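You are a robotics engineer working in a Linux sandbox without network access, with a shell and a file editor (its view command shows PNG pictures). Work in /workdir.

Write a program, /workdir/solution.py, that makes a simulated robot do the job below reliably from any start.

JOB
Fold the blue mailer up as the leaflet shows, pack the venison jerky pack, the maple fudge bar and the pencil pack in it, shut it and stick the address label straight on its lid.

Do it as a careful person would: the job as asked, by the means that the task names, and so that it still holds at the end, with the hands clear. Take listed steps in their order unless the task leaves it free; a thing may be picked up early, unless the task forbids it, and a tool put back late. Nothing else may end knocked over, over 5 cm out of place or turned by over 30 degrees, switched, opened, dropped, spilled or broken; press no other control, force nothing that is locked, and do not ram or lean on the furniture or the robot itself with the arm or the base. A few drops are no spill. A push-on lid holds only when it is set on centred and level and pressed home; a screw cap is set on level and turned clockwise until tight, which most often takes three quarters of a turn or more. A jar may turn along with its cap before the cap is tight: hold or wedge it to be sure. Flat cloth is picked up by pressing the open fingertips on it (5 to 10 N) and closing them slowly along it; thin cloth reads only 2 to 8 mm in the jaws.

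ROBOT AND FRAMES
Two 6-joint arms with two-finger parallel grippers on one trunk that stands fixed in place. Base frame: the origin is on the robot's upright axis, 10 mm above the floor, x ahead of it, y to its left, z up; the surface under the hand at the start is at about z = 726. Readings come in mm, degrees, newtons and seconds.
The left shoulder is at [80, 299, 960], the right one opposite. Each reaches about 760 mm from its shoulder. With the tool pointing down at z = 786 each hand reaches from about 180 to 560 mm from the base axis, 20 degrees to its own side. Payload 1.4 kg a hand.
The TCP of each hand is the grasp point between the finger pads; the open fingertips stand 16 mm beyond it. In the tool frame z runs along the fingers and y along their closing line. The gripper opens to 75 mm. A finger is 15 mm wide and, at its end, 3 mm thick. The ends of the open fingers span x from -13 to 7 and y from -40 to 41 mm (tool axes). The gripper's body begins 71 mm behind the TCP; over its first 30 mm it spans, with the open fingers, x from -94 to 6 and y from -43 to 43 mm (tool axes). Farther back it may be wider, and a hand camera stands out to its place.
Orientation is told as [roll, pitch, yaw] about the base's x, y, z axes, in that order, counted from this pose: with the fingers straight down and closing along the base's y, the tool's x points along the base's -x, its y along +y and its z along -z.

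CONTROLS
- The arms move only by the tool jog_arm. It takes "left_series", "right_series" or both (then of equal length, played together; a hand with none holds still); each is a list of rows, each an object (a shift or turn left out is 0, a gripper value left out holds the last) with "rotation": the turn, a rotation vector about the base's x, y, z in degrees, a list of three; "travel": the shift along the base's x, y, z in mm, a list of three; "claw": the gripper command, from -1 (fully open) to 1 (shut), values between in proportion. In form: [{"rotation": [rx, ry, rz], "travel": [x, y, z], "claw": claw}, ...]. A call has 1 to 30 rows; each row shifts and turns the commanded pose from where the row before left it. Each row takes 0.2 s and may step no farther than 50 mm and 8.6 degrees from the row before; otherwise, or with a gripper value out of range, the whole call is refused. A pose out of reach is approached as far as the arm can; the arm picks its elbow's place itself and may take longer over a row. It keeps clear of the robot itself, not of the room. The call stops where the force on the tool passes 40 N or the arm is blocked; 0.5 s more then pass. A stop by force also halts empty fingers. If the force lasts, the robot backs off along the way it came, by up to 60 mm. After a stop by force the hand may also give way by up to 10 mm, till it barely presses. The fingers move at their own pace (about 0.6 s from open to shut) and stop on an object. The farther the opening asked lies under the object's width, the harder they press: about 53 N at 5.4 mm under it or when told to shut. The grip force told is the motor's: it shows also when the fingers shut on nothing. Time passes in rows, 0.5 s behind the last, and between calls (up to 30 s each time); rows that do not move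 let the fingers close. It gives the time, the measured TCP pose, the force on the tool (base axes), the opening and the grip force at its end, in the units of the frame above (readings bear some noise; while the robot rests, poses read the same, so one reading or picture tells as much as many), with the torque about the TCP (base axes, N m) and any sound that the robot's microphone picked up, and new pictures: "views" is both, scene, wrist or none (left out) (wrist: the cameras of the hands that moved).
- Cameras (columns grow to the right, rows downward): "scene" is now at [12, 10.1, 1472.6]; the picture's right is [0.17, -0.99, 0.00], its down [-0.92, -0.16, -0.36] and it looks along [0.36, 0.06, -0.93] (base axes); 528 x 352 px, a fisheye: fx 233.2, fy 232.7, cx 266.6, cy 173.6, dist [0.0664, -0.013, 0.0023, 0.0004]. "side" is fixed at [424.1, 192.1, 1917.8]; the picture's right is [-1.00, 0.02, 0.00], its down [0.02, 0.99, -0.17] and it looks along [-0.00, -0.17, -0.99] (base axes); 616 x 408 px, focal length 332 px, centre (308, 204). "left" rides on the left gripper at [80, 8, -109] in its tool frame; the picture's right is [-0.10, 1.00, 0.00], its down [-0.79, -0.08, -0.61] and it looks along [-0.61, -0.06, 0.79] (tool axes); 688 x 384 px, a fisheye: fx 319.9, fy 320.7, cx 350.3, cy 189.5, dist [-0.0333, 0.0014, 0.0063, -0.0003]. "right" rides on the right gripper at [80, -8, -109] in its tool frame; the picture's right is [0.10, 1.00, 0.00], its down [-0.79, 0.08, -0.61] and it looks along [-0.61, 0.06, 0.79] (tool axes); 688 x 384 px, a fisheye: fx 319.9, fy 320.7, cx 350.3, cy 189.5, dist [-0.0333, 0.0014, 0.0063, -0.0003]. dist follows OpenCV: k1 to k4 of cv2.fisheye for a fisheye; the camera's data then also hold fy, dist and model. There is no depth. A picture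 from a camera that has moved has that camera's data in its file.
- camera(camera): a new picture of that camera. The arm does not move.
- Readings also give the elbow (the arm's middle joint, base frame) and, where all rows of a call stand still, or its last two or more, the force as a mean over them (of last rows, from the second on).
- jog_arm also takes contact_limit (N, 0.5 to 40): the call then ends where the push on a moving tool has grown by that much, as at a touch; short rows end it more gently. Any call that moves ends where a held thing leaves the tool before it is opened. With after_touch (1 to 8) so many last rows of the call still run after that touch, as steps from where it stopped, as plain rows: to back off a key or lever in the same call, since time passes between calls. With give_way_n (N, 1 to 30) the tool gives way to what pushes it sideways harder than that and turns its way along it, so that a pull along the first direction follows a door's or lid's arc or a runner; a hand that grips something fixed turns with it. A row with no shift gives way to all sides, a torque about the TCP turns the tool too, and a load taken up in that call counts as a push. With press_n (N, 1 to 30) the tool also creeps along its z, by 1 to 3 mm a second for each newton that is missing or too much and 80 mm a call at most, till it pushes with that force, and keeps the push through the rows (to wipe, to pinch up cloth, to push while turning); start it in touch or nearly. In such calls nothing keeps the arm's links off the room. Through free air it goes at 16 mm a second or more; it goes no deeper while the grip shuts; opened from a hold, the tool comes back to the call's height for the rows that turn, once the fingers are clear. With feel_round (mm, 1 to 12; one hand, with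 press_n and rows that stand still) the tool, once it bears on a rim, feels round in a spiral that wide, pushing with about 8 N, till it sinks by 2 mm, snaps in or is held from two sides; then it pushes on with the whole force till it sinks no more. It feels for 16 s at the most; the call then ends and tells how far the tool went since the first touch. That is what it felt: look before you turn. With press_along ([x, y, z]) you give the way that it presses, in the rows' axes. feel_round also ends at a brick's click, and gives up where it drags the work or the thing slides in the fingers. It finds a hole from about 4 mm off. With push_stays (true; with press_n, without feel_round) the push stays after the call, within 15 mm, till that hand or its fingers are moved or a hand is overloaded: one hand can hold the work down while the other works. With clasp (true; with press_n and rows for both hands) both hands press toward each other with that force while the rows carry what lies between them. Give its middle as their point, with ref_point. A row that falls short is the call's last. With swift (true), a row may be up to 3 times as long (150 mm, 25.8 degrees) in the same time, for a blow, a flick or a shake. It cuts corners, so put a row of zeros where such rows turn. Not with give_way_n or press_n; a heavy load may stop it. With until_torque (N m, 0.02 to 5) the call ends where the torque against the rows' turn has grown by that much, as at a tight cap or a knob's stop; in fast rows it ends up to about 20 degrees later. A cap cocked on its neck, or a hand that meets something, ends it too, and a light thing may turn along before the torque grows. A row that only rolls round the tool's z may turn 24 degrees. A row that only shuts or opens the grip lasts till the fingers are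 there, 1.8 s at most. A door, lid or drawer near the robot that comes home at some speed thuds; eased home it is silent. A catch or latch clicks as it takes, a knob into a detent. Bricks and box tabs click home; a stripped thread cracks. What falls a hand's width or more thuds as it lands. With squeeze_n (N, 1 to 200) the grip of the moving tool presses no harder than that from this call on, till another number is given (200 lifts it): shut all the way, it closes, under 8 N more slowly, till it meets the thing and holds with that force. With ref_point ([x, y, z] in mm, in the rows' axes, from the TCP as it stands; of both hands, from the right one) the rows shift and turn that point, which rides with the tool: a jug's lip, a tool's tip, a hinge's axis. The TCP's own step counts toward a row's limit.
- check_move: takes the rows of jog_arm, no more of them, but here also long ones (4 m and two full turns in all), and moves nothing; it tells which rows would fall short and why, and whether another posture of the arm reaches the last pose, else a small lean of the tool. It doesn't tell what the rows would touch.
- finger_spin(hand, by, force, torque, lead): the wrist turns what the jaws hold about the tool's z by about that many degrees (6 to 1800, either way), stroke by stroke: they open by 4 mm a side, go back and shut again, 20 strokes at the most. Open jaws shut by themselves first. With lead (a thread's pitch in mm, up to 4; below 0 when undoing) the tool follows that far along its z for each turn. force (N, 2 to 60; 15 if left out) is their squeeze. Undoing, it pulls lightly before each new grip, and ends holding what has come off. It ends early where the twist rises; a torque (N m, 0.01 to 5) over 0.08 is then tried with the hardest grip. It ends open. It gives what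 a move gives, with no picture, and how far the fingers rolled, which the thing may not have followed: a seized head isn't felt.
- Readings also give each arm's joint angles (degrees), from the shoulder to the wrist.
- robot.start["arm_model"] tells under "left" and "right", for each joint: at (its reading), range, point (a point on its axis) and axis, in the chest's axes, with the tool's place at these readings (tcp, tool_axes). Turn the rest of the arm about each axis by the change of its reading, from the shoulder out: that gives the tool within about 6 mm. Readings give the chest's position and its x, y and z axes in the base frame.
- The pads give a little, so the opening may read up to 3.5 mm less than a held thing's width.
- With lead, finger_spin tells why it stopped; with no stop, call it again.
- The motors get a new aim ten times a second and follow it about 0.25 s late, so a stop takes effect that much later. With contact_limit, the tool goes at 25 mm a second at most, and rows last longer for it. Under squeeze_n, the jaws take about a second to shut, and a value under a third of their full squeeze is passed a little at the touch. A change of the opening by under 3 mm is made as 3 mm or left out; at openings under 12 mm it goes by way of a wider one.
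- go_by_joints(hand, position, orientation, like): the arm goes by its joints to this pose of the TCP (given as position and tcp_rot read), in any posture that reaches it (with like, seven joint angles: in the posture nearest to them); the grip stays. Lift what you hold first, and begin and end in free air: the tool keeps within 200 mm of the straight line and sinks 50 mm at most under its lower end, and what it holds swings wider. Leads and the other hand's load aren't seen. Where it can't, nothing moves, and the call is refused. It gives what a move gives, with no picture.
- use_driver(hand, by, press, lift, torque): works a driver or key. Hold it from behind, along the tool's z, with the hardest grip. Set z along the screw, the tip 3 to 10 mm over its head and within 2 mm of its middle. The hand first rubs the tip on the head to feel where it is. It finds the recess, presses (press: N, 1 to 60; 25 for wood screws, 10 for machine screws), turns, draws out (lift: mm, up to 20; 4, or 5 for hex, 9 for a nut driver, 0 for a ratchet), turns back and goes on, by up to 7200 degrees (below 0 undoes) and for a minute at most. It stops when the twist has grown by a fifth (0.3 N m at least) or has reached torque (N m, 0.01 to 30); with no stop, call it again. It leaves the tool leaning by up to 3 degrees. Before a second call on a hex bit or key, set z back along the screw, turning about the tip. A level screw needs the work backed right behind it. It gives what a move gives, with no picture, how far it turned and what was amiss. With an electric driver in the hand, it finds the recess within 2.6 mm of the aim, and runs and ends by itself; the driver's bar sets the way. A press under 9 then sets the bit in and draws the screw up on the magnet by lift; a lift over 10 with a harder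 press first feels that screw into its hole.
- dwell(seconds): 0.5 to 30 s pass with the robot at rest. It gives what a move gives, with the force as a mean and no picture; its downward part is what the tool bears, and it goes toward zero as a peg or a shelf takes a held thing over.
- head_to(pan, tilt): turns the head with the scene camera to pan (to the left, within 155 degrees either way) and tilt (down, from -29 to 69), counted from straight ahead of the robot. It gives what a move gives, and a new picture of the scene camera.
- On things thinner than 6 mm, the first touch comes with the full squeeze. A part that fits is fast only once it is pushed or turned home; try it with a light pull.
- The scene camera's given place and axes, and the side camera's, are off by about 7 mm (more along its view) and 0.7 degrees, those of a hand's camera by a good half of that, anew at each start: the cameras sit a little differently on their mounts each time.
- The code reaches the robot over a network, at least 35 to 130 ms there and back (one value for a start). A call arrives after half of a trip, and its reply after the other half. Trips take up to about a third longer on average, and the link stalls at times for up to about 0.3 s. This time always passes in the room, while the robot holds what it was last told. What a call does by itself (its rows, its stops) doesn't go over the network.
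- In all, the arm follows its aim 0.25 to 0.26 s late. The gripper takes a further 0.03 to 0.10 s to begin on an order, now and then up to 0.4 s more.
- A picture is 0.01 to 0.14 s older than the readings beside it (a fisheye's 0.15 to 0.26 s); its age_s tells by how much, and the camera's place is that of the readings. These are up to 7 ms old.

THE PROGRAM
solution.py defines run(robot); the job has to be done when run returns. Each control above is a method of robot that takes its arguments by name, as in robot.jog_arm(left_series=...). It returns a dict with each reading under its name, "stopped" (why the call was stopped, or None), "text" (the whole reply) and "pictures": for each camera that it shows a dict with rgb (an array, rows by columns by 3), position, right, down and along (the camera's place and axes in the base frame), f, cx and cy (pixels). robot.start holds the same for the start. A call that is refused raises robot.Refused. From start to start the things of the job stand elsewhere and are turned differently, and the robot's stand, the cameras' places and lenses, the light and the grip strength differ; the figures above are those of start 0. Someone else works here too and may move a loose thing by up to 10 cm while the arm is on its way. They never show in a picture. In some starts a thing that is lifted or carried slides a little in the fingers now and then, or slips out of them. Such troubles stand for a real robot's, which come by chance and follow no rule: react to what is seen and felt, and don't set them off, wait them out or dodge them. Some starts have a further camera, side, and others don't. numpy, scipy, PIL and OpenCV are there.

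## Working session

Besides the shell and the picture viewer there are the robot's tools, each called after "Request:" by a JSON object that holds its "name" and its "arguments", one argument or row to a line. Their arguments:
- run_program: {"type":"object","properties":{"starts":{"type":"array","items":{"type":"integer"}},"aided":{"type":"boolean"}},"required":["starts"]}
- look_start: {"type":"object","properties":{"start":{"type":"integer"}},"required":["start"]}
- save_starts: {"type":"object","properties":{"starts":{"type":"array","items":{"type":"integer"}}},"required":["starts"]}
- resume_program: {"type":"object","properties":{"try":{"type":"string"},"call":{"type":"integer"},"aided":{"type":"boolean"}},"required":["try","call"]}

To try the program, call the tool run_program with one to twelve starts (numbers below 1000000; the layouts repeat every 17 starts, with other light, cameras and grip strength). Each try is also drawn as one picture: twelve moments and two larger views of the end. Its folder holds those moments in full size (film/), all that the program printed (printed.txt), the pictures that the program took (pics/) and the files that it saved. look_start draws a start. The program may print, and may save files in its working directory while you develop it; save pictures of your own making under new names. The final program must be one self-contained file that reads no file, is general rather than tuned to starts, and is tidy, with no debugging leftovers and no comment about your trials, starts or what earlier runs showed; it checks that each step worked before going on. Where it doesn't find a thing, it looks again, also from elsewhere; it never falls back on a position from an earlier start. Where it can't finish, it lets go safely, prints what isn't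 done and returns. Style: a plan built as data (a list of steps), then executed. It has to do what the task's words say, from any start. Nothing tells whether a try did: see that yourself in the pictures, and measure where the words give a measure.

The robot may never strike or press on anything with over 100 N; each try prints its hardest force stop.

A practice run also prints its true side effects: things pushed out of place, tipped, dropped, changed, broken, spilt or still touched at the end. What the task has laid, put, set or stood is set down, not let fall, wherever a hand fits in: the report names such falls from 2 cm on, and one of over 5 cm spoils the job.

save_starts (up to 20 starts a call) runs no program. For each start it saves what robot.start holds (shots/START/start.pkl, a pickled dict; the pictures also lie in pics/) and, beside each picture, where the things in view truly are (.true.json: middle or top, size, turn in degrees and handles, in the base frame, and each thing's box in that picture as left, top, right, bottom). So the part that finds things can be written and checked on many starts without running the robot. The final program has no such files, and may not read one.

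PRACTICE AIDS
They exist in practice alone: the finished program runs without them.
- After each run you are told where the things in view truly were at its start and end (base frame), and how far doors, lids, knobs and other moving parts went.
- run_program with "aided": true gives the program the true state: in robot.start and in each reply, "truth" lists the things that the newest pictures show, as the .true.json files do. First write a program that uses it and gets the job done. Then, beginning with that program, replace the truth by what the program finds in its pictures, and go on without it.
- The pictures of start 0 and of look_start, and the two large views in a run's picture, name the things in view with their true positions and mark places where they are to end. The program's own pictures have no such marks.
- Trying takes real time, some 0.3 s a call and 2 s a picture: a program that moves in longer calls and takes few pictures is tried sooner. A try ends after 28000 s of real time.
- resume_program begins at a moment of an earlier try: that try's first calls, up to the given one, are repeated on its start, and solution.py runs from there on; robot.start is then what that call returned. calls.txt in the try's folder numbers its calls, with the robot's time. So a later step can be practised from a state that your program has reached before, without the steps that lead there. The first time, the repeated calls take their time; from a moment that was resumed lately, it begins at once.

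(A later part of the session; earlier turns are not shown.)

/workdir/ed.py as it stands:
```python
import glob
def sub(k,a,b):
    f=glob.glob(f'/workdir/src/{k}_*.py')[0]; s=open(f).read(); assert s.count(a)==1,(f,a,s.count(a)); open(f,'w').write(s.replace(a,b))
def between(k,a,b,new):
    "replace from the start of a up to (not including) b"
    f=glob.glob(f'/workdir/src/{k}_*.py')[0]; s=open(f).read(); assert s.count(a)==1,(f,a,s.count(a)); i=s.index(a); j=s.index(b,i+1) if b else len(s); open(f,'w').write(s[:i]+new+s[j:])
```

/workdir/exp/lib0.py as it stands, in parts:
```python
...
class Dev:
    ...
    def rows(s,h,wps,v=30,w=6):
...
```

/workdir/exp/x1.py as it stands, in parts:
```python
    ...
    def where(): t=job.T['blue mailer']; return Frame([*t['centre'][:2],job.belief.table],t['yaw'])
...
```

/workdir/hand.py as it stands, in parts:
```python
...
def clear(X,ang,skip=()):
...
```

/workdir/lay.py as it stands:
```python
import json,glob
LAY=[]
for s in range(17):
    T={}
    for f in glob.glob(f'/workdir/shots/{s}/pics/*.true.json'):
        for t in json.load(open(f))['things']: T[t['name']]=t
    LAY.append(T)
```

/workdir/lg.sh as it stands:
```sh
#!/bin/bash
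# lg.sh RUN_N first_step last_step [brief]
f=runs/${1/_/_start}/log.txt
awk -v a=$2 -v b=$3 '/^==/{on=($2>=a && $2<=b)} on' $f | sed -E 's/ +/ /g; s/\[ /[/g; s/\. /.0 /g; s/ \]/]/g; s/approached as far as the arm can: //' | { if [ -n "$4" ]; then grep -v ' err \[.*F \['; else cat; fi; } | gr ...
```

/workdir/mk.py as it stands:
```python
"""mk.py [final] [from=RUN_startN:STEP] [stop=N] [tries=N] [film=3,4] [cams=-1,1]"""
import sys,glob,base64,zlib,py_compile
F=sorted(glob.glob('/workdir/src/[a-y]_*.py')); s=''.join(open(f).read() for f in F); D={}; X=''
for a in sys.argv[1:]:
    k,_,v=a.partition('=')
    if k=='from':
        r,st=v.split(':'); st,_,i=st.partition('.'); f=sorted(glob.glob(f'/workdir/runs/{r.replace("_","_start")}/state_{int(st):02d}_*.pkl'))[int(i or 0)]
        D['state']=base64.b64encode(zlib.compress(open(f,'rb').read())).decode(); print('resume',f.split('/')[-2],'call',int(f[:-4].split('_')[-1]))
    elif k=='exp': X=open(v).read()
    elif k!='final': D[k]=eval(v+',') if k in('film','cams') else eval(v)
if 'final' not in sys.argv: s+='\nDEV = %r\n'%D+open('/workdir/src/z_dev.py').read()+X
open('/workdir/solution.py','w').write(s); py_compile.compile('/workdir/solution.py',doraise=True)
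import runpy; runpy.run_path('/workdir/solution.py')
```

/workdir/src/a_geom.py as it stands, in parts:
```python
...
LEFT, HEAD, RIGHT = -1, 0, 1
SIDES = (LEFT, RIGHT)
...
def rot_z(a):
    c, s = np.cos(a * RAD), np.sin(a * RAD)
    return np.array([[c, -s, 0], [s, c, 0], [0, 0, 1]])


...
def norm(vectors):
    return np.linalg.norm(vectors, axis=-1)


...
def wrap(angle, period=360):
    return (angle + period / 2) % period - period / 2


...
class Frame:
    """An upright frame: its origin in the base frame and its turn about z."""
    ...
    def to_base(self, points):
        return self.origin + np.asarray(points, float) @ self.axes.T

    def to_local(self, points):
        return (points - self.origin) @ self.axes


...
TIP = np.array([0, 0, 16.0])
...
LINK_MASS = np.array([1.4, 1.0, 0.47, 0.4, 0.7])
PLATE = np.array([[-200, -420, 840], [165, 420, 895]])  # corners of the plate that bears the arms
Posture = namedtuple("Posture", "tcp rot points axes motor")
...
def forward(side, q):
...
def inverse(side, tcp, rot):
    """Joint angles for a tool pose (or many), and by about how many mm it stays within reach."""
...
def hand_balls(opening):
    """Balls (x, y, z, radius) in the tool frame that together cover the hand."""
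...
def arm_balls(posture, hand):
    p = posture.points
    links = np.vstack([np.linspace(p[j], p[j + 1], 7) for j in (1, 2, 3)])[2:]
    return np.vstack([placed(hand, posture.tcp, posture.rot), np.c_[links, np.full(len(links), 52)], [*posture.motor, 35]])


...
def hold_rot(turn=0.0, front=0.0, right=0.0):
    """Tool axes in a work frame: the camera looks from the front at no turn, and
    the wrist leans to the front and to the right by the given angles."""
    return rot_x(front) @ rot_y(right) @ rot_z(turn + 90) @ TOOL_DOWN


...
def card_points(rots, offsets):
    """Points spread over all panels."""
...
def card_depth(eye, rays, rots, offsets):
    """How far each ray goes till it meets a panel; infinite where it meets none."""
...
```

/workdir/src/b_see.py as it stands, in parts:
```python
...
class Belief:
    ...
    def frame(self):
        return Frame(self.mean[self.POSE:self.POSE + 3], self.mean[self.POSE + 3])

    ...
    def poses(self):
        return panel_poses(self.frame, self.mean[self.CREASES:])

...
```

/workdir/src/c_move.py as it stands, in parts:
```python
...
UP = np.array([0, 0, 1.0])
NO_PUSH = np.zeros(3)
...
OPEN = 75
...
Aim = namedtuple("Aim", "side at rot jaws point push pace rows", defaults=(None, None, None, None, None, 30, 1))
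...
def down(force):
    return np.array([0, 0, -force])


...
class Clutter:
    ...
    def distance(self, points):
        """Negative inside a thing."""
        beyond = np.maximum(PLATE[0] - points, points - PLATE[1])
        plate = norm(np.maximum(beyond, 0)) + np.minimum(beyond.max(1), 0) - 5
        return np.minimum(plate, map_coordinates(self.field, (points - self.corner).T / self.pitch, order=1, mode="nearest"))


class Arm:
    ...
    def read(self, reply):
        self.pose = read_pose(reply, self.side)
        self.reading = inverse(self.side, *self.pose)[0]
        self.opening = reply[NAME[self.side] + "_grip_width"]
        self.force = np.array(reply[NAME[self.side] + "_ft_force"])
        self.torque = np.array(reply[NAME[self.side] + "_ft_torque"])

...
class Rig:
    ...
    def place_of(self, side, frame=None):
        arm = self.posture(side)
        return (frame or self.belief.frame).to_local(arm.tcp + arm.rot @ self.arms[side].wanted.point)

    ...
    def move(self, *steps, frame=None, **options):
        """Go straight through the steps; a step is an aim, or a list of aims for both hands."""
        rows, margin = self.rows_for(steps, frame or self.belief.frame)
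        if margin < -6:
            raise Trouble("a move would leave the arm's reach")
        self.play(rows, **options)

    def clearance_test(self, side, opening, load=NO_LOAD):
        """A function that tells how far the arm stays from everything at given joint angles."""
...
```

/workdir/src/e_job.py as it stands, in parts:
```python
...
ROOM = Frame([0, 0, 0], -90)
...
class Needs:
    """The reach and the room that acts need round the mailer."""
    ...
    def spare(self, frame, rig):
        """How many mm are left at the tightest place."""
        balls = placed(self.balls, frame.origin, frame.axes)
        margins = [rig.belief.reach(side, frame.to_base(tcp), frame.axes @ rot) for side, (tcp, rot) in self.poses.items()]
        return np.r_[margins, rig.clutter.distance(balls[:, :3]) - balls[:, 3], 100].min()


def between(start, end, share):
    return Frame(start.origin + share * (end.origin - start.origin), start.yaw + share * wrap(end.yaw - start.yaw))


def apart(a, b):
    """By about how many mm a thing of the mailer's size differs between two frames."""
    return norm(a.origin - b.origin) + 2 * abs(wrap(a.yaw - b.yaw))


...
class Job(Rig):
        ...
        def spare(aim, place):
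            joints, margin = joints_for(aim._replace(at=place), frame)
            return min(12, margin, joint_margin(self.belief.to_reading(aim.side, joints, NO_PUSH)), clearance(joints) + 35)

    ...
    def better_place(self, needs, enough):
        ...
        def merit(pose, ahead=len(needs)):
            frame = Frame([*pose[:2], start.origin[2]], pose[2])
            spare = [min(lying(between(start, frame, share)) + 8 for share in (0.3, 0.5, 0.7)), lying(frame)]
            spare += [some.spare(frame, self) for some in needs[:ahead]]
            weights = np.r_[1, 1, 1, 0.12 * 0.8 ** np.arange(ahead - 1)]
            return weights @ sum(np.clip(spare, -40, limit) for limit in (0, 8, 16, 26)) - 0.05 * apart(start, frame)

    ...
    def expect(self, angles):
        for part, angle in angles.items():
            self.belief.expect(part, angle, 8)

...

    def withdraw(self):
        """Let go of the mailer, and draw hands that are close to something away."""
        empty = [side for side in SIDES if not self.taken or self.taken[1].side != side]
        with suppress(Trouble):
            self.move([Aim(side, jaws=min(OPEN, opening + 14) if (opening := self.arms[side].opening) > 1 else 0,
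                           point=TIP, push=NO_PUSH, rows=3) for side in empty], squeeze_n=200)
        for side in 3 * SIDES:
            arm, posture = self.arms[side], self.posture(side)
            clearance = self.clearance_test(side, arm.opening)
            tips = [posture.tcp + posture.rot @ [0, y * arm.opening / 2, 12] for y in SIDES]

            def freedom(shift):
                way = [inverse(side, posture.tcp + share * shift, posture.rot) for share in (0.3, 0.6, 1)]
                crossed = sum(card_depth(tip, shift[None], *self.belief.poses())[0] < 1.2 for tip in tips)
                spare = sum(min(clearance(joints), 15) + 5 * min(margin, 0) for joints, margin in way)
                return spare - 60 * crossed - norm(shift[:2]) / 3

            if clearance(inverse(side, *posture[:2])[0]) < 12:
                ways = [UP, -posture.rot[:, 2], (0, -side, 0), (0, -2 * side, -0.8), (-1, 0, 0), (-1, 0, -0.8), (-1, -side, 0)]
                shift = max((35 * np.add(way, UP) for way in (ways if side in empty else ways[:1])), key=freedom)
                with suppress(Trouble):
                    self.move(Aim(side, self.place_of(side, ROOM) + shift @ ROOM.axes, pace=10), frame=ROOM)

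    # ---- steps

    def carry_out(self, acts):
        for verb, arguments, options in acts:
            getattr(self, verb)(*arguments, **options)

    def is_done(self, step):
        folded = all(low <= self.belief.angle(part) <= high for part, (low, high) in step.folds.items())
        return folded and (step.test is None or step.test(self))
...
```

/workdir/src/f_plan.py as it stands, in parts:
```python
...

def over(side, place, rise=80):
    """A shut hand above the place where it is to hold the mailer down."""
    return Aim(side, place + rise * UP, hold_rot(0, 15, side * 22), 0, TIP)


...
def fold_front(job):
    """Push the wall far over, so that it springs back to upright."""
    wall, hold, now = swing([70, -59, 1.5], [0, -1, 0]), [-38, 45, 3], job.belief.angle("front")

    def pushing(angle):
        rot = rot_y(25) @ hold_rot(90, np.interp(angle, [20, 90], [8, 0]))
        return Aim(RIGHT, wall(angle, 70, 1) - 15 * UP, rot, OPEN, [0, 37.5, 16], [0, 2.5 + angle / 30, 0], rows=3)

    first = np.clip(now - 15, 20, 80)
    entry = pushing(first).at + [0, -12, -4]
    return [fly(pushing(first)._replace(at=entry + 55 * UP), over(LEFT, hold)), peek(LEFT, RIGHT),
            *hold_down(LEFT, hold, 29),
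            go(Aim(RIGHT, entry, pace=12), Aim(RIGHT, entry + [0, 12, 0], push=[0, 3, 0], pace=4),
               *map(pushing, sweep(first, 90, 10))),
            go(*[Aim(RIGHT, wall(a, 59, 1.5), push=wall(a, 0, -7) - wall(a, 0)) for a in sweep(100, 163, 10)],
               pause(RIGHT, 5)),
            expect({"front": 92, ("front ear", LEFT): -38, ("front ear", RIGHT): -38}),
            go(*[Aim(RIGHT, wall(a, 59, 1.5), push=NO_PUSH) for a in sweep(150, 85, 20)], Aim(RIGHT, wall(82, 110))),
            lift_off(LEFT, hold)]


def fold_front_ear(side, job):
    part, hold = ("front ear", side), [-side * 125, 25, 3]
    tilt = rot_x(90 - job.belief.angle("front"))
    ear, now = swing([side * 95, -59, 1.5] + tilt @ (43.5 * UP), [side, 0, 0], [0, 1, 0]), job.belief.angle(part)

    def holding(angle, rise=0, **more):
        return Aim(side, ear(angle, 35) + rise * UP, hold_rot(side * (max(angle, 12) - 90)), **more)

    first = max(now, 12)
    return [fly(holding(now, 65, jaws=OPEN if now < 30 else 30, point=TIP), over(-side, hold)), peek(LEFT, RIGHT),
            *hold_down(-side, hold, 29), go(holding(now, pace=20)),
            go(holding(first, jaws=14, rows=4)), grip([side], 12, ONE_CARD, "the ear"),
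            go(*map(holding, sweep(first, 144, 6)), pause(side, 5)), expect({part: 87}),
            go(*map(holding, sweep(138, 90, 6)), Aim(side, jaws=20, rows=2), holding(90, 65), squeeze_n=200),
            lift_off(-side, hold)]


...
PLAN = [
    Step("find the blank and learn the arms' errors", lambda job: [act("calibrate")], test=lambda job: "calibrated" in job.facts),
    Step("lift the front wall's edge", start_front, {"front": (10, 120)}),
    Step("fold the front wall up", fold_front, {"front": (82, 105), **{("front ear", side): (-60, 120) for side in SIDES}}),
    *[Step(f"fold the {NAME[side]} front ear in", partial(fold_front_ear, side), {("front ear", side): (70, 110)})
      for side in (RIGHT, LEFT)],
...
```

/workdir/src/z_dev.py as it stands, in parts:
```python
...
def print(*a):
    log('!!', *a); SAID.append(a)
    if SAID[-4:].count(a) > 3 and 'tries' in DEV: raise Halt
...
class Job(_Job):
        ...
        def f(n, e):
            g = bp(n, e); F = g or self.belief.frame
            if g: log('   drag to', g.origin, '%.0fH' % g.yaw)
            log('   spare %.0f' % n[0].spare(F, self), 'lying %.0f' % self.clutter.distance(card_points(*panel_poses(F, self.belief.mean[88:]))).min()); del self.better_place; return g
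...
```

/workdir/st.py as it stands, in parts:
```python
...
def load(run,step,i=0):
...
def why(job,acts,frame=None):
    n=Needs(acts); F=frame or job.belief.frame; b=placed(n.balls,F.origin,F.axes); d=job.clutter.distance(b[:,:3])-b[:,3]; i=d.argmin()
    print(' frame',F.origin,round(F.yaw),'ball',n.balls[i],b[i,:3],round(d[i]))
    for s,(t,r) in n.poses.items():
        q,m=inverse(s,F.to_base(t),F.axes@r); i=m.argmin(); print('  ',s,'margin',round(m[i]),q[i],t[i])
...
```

View /workdir/v/a.png

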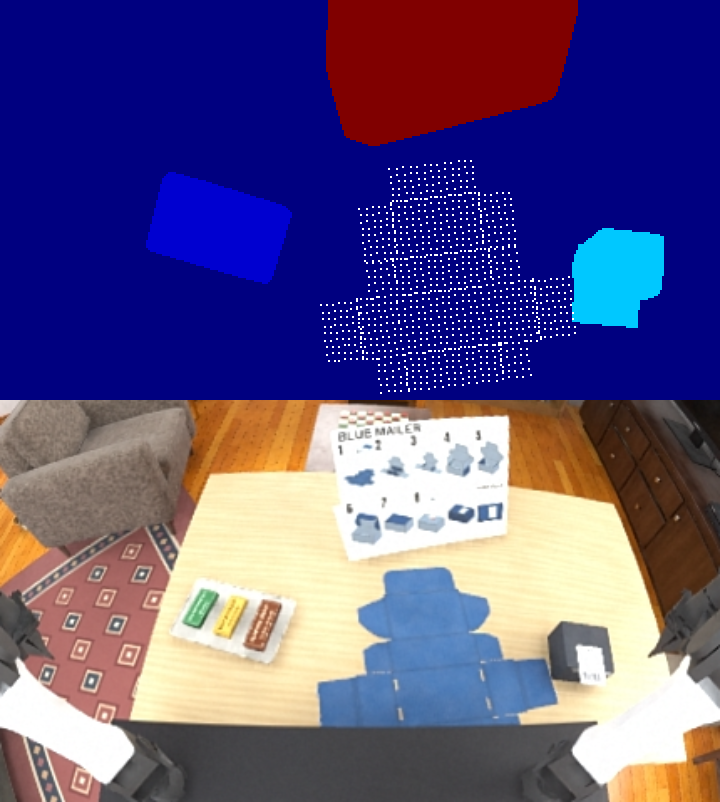

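```bash
cd /workdir && cat > v_.py <<'E'
from st import *
j=load('076_12',1)
card=j.belief.frame.to_local(card_points(*j.belief.poses())); z=j.belief.table
P=np.random.default_rng(0).uniform([260,-280,-150],[480,120,-35],(9000,3))
F=[Frame([*p[:2],z],p[2]) for p in P]; L=np.array([j.clutter.distance(f.to_base(card)).min() for f in F]); k=np.where(L>2)[0]; print(len(k))
for s in range(1,9):
    if s==3:
        j.belief.expect('front',92,1); [j.belief.expect(('front ear',q),-38,1) for q in SIDES]
    if s==2: j.belief.expect('front',20,1)
    n=Needs(PLAN[s].acts(j)); S=np.array([n.spare(F[i],j) for i in k]); M=np.minimum(S,L[k]+5)
    o=[]
    for lo,hi in ((-150,-110),(-110,-75),(-75,-35)):
        m=np.where((P[k,2]>lo)&(P[k,2]<hi),M,-99).argmax(); o.append('%s sp%.0f ly%.0f'%(np.int32(P[k[m]]),S[m],L[k[m]]))
    print(s,(S>4).sum(),*o)
E
python3 v_.py; ./lg.sh 076_12 1 4 b | grep -E "drag|inspect|==" | sed -E 's/err.*//' | tr '\n' ' ' | sed -E 's/ [0-9]+ inspect [0-9.]+/ ->/g; s/ 72[0-9.]+//g; s/\.[0-9]//g; s/drag to/\nD/g' | tr '\n' ' '
```

```text
706
1 13 [ 378 -149 -136] sp12 ly7 [ 312 -162  -77] sp-24 ly5 [ 319 -128  -46] sp9 ly10
2 0 [ 342  -90 -125] sp-42 ly3 [ 312 -162  -77] sp-19 ly5 [ 298 -133  -56] sp-5 ly8
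3 1 [ 359 -190 -124] sp-33 ly5 [ 312 -175  -83] sp12 ly3 [ 290 -154  -67] sp-29 ly18
4 0 [ 359 -136 -127] sp-13 ly2 [ 301 -126 -100] sp-12 ly5 [293 -84 -74] sp-79 ly4
5 510 [ 354 -113 -140] sp36 ly26 [ 264 -114  -77] sp44 ly41 [ 271 -181  -42] sp71 ly46
6 297 [ 303 -135 -111] sp24 ly20 [ 268 -129  -88] sp39 ly34 [ 323 -169  -42] sp28 ly21
7 302 [ 264 -102 -135] sp55 ly41 [ 270 -100 -109] sp43 ly36 [293 -84 -74] sp20 ly4
8 289 [ 296 -150 -111] sp31 ly28 [ 269 -146  -90] sp41 ly32 [ 295 -162  -71] sp23 ly16
== 1 lift the front wall's edge call 64 t97   D [349 -66] -180  -> [260 -176 -83]  == 1 lift the front wall's edge call 78 t119   D [381 -143] -139  -> [318 -132 -108]    D [382 -181] -137  -> [383 -171 -132]   -> [382 -169 -132]  == 2 fold the front wall up call 122 t206   D [319 -109] -126  -> [330 -108 -127]    D [293 -147] -58  -> [285 -131 -67]    D [305 -118] -54  -> [299 -119 -59]    D [314 -107] -56  -> [308 -109 -59]   -> [307 -107 -59]  == 2 fold the front wall up call 205 t354   D [313 -110] -56  -> [311 -115 -55]   -> [317 -113 -52]  == 3 fold the right front ear in call 244 t428   D [313 -176] -84  -> [315 -172 -76]    D [312 -175] -84  -> [321 -172 -78]    D [314 -176] -84  -> [323 -172 -79]   -> [324 -172 -79]  == 4 fold the left front ear in call 309 t545   D [305 -167] -99  -> [315 -170 -93]    D [299 -144] -97  -> [297 -145 -98]    D [300 -139] -97  -> [299 -141 -98]    D [300 -140] -97  -> [299 -142 -98]   -> [299 -142 -98]  == 4 fold the left front ear in call 376 t653   D [300 -140] -97  -> [299 -141 -98]    D [299 -142] -97  -> [299 -142 -97]    D [300 -144] -97  -> [300 -143 -97]   -> [299 -143 -97]  == 4 fold the left front ear in call 428 t738  -> [299 -143 -97]  == 4 fold the left front ear in call 435 t746 
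```

```bash
cd /workdir && cat > v_.py <<'E'
from st import *
j=load('076_12',1); z=j.belief.table
for s,ps in ((1,[(312,-162,-77)]),(2,[(312,-162,-77),(298,-133,-56),(370,-170,-130)]),(4,[(359,-136,-127),(301,-126,-100)])):
    if s==4:
        j.belief.expect('front',92,1); [j.belief.expect(('front ear',q),-38,1) for q in SIDES]
    if s==2: j.belief.expect('front',20,1)
    print(s)
    for p in ps: why(j,PLAN[s].acts(j),Frame([*p[:2],z],p[2]))
E
python3 v_.py | sed -E 's/\.[0-9]?//g; s/ +/ /g'
```

```text
1
 frame [ 312 -162 724] -77 ball [ -21 -145 148 20 ] [ 165 -174 873] -25
 1 margin 34 [ 34 14 158 4 91 -68] [ 55 -99 16]
2
 frame [ 312 -162 724] -77 ball [ 45 -155 132 20 ] [ 170 -241 857] -20
 1 margin 22 [ 1 6 163 6 64 -99 ] [ 78 -102 24]
 -1 margin 113 [52 38 92 22 93 61] [-44 41 97]
 frame [ 298 -133 724] -56 ball [-90 -68 115 24 ] [190 -95 840 ] -3
 1 margin -7 [ 2 1 147 37 64 -121] [ 78 -102 79]
 -1 margin 67 [ 56 28 108 19 103 84] [-44 41 97]
 frame [ 370 -170 724] -130 ball [ 205 -119 157 24 ] [ 146 -250 882 ] -42
 1 margin 26 [ 41 10 161 -18 94 -7] [ 78 -102 24]
 -1 margin -37 [45 80 13 69 69 5] [-44 41 97]
4
 frame [ 359 -136 724] -127 ball [177 -88 115 24 ] [ 181 -225 840 ] -12
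 -1 margin -12 [45 75 13 90 90 8 ] [-95 -22 126 ]
 1 margin 30 [ -1 17 159 -22 80 34] [131 21 17]
 frame [ 301 -126 724] -100 ball [177 -88 115 24 ] [ 183 -285 840 ] -11
 -1 margin -3 [ 51 17 114 47 90 119] [-122 -79 126 ]
 1 margin 49 [ -5 20 150 -8 69 5] [131 21 17]
```

```bash
cd /workdir && sed -n '325,345p' runs/077_start2/solution.py | cut -c1-250; cat > v_.py <<'E'
from st import *
o=pickle.load(open('runs/077_start2/out.pkl','rb')); print(len(o),[type(x) for x in o[0]])
E
python3 v_.py
```

```text
    out=[]; rng=np.random.default_rng(0)
    P0=np.array([420,150,950.]); R0=rot_z(-90)@hold_rot(0,10)
    sh('gbj',robot.go_by_joints(hand='left',position=P0.tolist(),orientation=Rotation.from_matrix(R0@TOOL_DOWN).as_euler('xyz',degrees=True).tolist()))
    sh('shut',robot.jog_arm(left_series=[{'claw':1},{},{}]))
    for k in range(36):
        turn,front,right=rng.uniform([-95,-10,-35],[30,45,10]); y=rng.uniform(-50,200); z=rng.uniform(728,830); R=rot_z(-90)@hold_rot(turn,front,right)
        if inverse(LEFT,np.array([260,y,z])-R@TIP,R)[1]<10: continue
        lo,hi=180,400; why=''
        for i in range(7):
            x=(lo+hi)/2; P=np.array([400,y,z])-R@TIP
            t=robot.check_move(left_series=[{'travel':(P-P0).tolist(),'rotation':to_rotvec(R@R0.T).tolist()},{'travel':[x-400,0,0]}])['text']
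            if 'short by' in t: lo=x; why=t
            else: hi=x
        out.append((hi,y,z,turn,front,right,why))
    pickle.dump(out,open('out.pkl','wb'))
32 [<class 'float'>, <class 'float'>, <class 'float'>, <class 'numpy.float64'>, <class 'numpy.float64'>, <class 'numpy.float64'>, <class 'str'>]
```

```bash
cd /workdir && cat > v_.py <<'E'
from st import *
o=pickle.load(open('runs/077_start2/out.pkl','rb')); rows=[]
for x,y,z,t,f,r,w in o:
    if 'body' not in w: continue
    R=rot_z(-90)@hold_rot(t,f,r); q,m=inverse(LEFT,np.array([x,y,z])-R@TIP,R); H=hand_balls(0); b=arm_balls(forward(LEFT,q),H); p=b[:,:3]
    be=np.maximum(PLATE[0]-p,p-PLATE[1]); d=norm(np.maximum(be,0))+np.minimum(be.max(1),0)-b[:,3]; i=d.argmin()
    rows.append((str(np.int32(H[i]).tolist()) if i<len(H) else 'link%d'%(i-len(H)),int(p[i,2]),int(p[i,0]),round(d[i])))
import itertools
for k,g in itertools.groupby(sorted(rows),key=lambda r:r[0]): print(k,' '.join('z%d x%d:%d'%r[1:] for r in g))
E
python3 v_.py
```

```text
[-1, 8, -46, 11] z879 x160:-16
[-12, -28, -90, 20] z882 x176:-8 z900 x164:-15
[-44, 0, -135, 44] z902 x177:-29
[-76, -28, -90, 20] z877 x167:-17
[82, 0, -125, 24] z840 x171:-17 z848 x174:-14 z859 x170:-18 z860 x171:-18 z863 x179:-10 z872 x168:-20 z877 x165:-24 z879 x165:-23 z880 x163:-26 z885 x62:-34 z885 x110:-34 z887 x128:-32 z891 x63:-28 z891 x101:-28 z891 x132:-27 z893 x116:-25 z914 x115:-5
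link18 z911 x161:-36 z911 x185:-26
```

```bash
cd /workdir && cut -c1-330 fake.py; cat all.sh; for k in $(seq 0 16); do ls -d runs/07*_start$k/state_01* 2>/dev/null | tail -1; done | tr '\n' ' '
```

```text
"""kinematic dry run of the dev build: fake.py starts..."""
import pickle,numpy as np,os,sys,time,glob,cv2
from scipy.spatial.transform import Rotation as Rot
from lay import LAY
EDGE={2:290,8:280,9:265,4:265,10:265,15:265,13:250,7:230}; LEAF={12:620,5:680,6:670,16:680,0:720,1:710}
class Fake:
    class Refused(Exception): pass
    def __init__(s,st):
        s.start=pickle.load(open(f'/workdir/shots/{st}/start.pkl','rb')); s.start['fake']=1; s.r=dict(s.start,text='',stopped=None,truth=list(LAY[st].values())); s.n=0; s.pics=0
    def jog_arm(s,**k):
        for h in ('left','right'):
            p=np.array(s.r[h+'_position']); R=Rot.from_euler('xyz',s.r[h+'_tcp_rot'],degrees=True)
            for row in k.get(h+'_series',[]):
                assert np.linalg.norm(row['travel'])<=50 and np.linalg.norm(row['rotation'])<=8.6
                p=p+row['travel']; R=Rot.from_rotvec(row['rotation'],degrees=True)*R
                if 'claw' in row: s.r[h+'_grip_width']=round(37.5*(1-row['claw']),1)
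            s.r[h+'_position']=p; s.r[h+'_tcp_rot']=R.as_euler('xyz',degrees=True)
        s.r['t']+=.6+.2*max(len(k.get(h+'_series',[])) for h in ('left','right')); s.n+=1
        return dict(s.r)
    def camera(s,**k): s.pics+=1; return dict(s.r)
    head_to=dwell=go_by_joints=camera
def patch(G,st):
    L=LAY[st]; J,B,Frame,lat=G['Job'],G['Belief'],G['Frame'],G['lattice']; z=L['blue mailer']['centre'][2]-1
    fr=lambda n,h=0:Frame([*L[n]['centre'][:2],z+h],L[n]['yaw'])
    def cal(s):
        s.overview(); s.belief.mean[84:88]=[*fr('blue mailer').origin,L['blue mailer']['yaw']]; s.facts.add('calibrated'); s.earlier=s.belief.mean.copy(); e=EDGE.get(st,212); x=LEAF.get(st,780)
        s.table=np.float32([[e,-700],[900,-700],[900,700],[e,700]])
        M=G['MAP']; H=np.zeros(M.shape[:2])
        def box(F,lo,hi,h): p=F.to_local(M)[...,:2]; H[((p>lo)&(p<hi)).all(-1)]=h
        box(fr('maple fudge bar'),[-88,-138],[88,138],20); box(fr('address label'),[-58,-18],[90,125],82); box(fr('address label'),[-58,-48],[75,110],82); box(Frame([x,20 if st==12 else 200,0],13 if st==12 else 0),[0,-320 if st==12 else -430],[300,0],260)
        s.clutter=G['Clutter'](H,z)
        s.places={t:s.spot(t,V(0)) for t in G['PACKS']+[G['LABEL']]}; s.clicks=2
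        G['table_layout']=lambda *a:(s.table,s.clutter)
    J.calibrate=cal; B.update=lambda *a:1; B.agreement=lambda *a:1; J.holds=lambda *a:None
    class V:
        def __init__(s,side,*a): s.side=side
        def mask_robot(s,*a): pass
    G['View']=V; B.place=lambda *a:None
    W={t.name:fr(t.name,74 if 'label' in t.name else 4) for t in G['PACKS']+[G['LABEL']]}
    J.spot=lambda s,t,v:Frame(W[t.name].origin,W[t.name].yaw)
    def look(s,t):
        s.overview(); f=W[t.name]; a=np.sign(f.axes[0,1]); W[t.name]=Frame(f.to_base([0,-a*72,0]),f.yaw); s.places[t]=s.spot(t,0); G['log']('   drag to 0 0 0 PULL')
    J.look_for=look; rel=J.release
    def release(s,a): s.facts.add(s.taken[0]); rel(s,a)
    J.release=release; P=G['PLAN']
    for i,p in enumerate(P):
        for t in G['PACKS']+[G['LABEL']]:
            if t.name in p.name: P[i]=p._replace(test=lambda j,t=t:t in j.facts)
        if 'right wall\'s two' in p.name: P[i]=p._replace(test=lambda j,i=i:j.cur==i)
    if os.path.exists('/workdir/fake2.py'): exec(open('/workdir/fake2.py').read(),dict(locals(),np=np))
if __name__=='__main__':
    for st in sys.argv[1:]:
        os.system(f'rm -rf /tmp/dry/{st}'); os.makedirs(f'/tmp/dry/{st}'); os.chdir(f'/tmp/dry/{st}'); G={}; exec(compile(open('/workdir/solution.py').read(),'/workdir/solution.py','exec'),G); patch(G,int(st))
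        t=time.time(); f=Fake(int(st)); G['run'](f); o=''
        for l in open('log.txt'):
            if l[:2]=='==': k=l.split()[1]
            if 'drag to' in l: w=l.replace('[',' ').replace(']',' ').split(); o+=' %s:(%.0f,%.0f,%s)'%(k,float(w[2]),float(w[3]),w[5])
            if 'arms' in l[:9]: o+=' <%s %s>'%(k,l.split()[1])
            if 'spare' in l and min(float(l.split()[1]),float(l.split()[3])+5)<4: o+=' [%s! %s %s]'%(k,l.split()[1],l.split()[3])
        print(st,'calls',f.n,'pics',f.pics,'sim %.0f cpu %.0f'%(f.r['t'],time.time()-t),o)
export OMP_NUM_THREADS=1 OPENBLAS_NUM_THREADS=1
python3 mk.py && (python3 fake.py 0 1 2 3 4 5 6 7 8 > /tmp/a.txt & python3 fake.py 9 10 11 12 13 14 15 16 > /tmp/b.txt; wait; cat /tmp/a.txt /tmp/b.txt | cut -c1-330)
runs/072_start0/state_01_064.pkl runs/072_start1/state_01_064.pkl runs/076_start2/state_01_064.pkl runs/072_start3/state_01_064.pkl runs/071_start5/state_01_064.pkl runs/076_start6/state_01_064.pkl runs/072_start7/state_01_064.pkl runs/075_start8/state_01_076.pkl runs/075_start9/state_01_064.pkl runs/075_start10/state_01_064.pkl runs/075_start11/state_01_064.pkl runs/076_start12/state_01_078.pkl runs/076_start15/state_01_064.pkl runs/075_start16/state_01_064.pkl 
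```

```bash
cd /workdir && cat > /tmp/e1.py <<'E'
from ed import *
sub('a','[165, 420, 895]]','[158, 420, 880]]')
sub('f','''def over(side, place, rise=80):
    """A shut hand above the place where it is to hold the mailer down."""
    return Aim(side, place + rise * UP, hold_rot(0, 15, side * 22), 0, TIP)''','''def over(side, place, job):
    """A shut hand above the place where it is to hold the mailer down.  Near the robot it stands more upright."""
    lean = np.interp(job.belief.frame.to_base(place)[0], [330, 390], [0, 15])
    return Aim(side, place + 80 * UP, hold_rot(0, lean, side * 22), 0, TIP)''')
sub('f','over(LEFT, hold)','over(LEFT, hold, job)')
s=open('src/f_plan.py').read().replace('over(-side, hold)','over(-side, hold, job)'); open('src/f_plan.py','w').write(s)
sub('e','''    return Frame(start.origin + share * (end.origin - start.origin), start.yaw + share * wrap(end.yaw - start.yaw))''',
'''    """A frame on the mailer's way.  While it turns, it is drawn toward the robot, so that the lid swings clear."""
    turn = wrap(end.yaw - start.yaw)
    bow = [-2 * abs(turn) * share * max(0, 1 - share), 0, 0]
    return Frame(start.origin + share * (end.origin - start.origin) + bow, start.yaw + share * turn)''')
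sub('e','''            return weights @ sum(np.clip(spare, -40, limit) for limit in (0, 8, 16, 26)) - 0.05 * apart(start, frame)''',
'''            askew = max(0, abs(frame.yaw + 90) - 45)
            return weights @ sum(np.clip(spare, -40 - 60 * (weights == 1), limit) for limit in (0, 8, 16, 26)) \\
                - 0.05 * apart(start, frame) - 10 * askew''')
between('e','    def withdraw(self):','    # ---- steps','''    def draw_clear(self, side, laden):
        """If the hand is close to something, move it a little along the freest way."""
        arm, posture = self.arms[side], self.posture(side)
        clearance = self.clearance_test(side, arm.opening)
        tips = [posture.tcp + posture.rot @ [0, y * arm.opening / 2, 12] for y in SIDES]

        def freedom(shift):
            way = [inverse(side, posture.tcp + share * shift, posture.rot) for share in (0.3, 0.6, 1)]
            crossed = sum(card_depth(tip, shift[None], *self.belief.poses())[0] < 1.2 for tip in tips)
            spare = sum(min(clearance(joints), 15) + 5 * min(margin, 0) for joints, margin in way)
            return spare - 60 * crossed - norm(shift[:2]) / 3

        if clearance(inverse(side, *posture[:2])[0]) < 12:
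            ways = [UP, -posture.rot[:, 2], (0, -side, 0), (0, -2 * side, -0.8), (-1, 0, 0), (-1, 0, -0.8), (-1, -side, 0)]
            shift = max((35 * np.add(way, UP) for way in (ways[:1] if laden else ways)), key=freedom)
            self.move(Aim(side, self.place_of(side, ROOM) + shift @ ROOM.axes, pace=10), frame=ROOM)

    def withdraw(self):
        """Let go of the mailer and draw the hands away from it.  A hand that has a firm hold goes last."""
        for side, arm in sorted(self.arms.items(), key=lambda item: item[1].opening - item[1].wanted.jaws):
            laden = self.taken and self.taken[1].side == side
            if not laden:
                with suppress(Trouble):
                    self.move(Aim(side, point=TIP, push=NO_PUSH),
                              Aim(side, jaws=min(OPEN, arm.opening + 14) * (arm.opening > 1), rows=2), squeeze_n=200)
            for _ in range(3):
                with suppress(Trouble):
                    self.draw_clear(side, laden)

''')
s=open('fake.py').read()
s=s.replace("        s.clutter=G['Clutter'](H,z)\n","""        fs=sorted(f for f in glob.glob('/workdir/runs/0[7-9]*_start*/state_01_*') if int(f.split('_start')[1].split('/')[0])%17==st and f>'/workdir/runs/075')
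        if fs: S=pickle.load(open(fs[-1],'rb'))[0]; H=S['clutter']; s.table=S['table']
        s.clutter=G['Clutter'](H,z)\n""")
open('fake.py','w').write(s)
E
PYTHONPATH=. python3 /tmp/e1.py && bash all.sh | grep -v "Not done" | uniq | sed -E 's/ calls.*cpu//'
```

```text
0 13  1:(365,10,-89) <11 17> 16:(456,-1,-90)
1 24  1:(373,-117,-114) 2:(372,-107,-93) 4:(343,-102,-104) 9:(371,-85,-66) 9:(360,-112,-90H) 11:(416,-56,-100) 21:(416,-57,-71)
2 14  1:(393,-32,-93) 16:(451,-7,-90)
3 17  3:(380,27,-86) 9:(388,8,-96H) 16:(418,-43,-93) 21:(420,-43,-62)
4 14  1:(355,10,-89) <11 15> <11 17> 13:(0,0,PULL) 16:(418,-25,-92)
5 14  4:(345,21,-90) <9 16> <9 17> <11 14> <11 16> <11 18> <11 17> 16:(418,-27,-92)
6 20  1:(347,-90,-90) 4:(320,-105,-103) 9:(359,-125,-90H) 16:(424,-44,-90) 21:(450,-31,-81)
7 18  7:(349,-67,-92) 9:(393,-90,-113H) 11:(418,-43,-102) 16:(455,-18,-90)
8 19  1:(381,-92,-100) 7:(337,-81,-91) 9:(370,-136,-100H) 11:(401,-75,-98) 21:(402,-76,-68)
9 13  1:(385,-38,-94) 15:(0,0,PULL) 16:(419,-18,-92)
10 15  1:(393,-30,-93) 9:(392,-42,-83H) 16:(454,-10,-90)
11 9  <9 18> <11 14> <11 15> <11 17> <11 17> 16:(456,-5,-90)
12 27  1:(374,-155,-135) 2:(297,-121,-58) 3:(298,-160,-80) 4:(296,-114,-103) 9:(359,-152,-90H) 11:(414,-97,-101) 16:(455,-22,-90)
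13 18  2:(380,-115,-100) 7:(334,-76,-83) 9:(364,-133,-89H) 16:(417,-41,-93)
14 17  4:(370,-67,-99) 9:(382,-103,-102H) 11:(413,-56,-101) 21:(414,-55,-70)
15 14  1:(387,-35,-93) 15:(0,0,PULL) 16:(420,-29,-94)
16 14  1:(355,-17,-90) <11 14> <11 16> <11 18> <11 18> 16:(419,-33,-94)
```

```bash
cd /workdir && python3 mk.py tries=4
```

```text
(no output)
```

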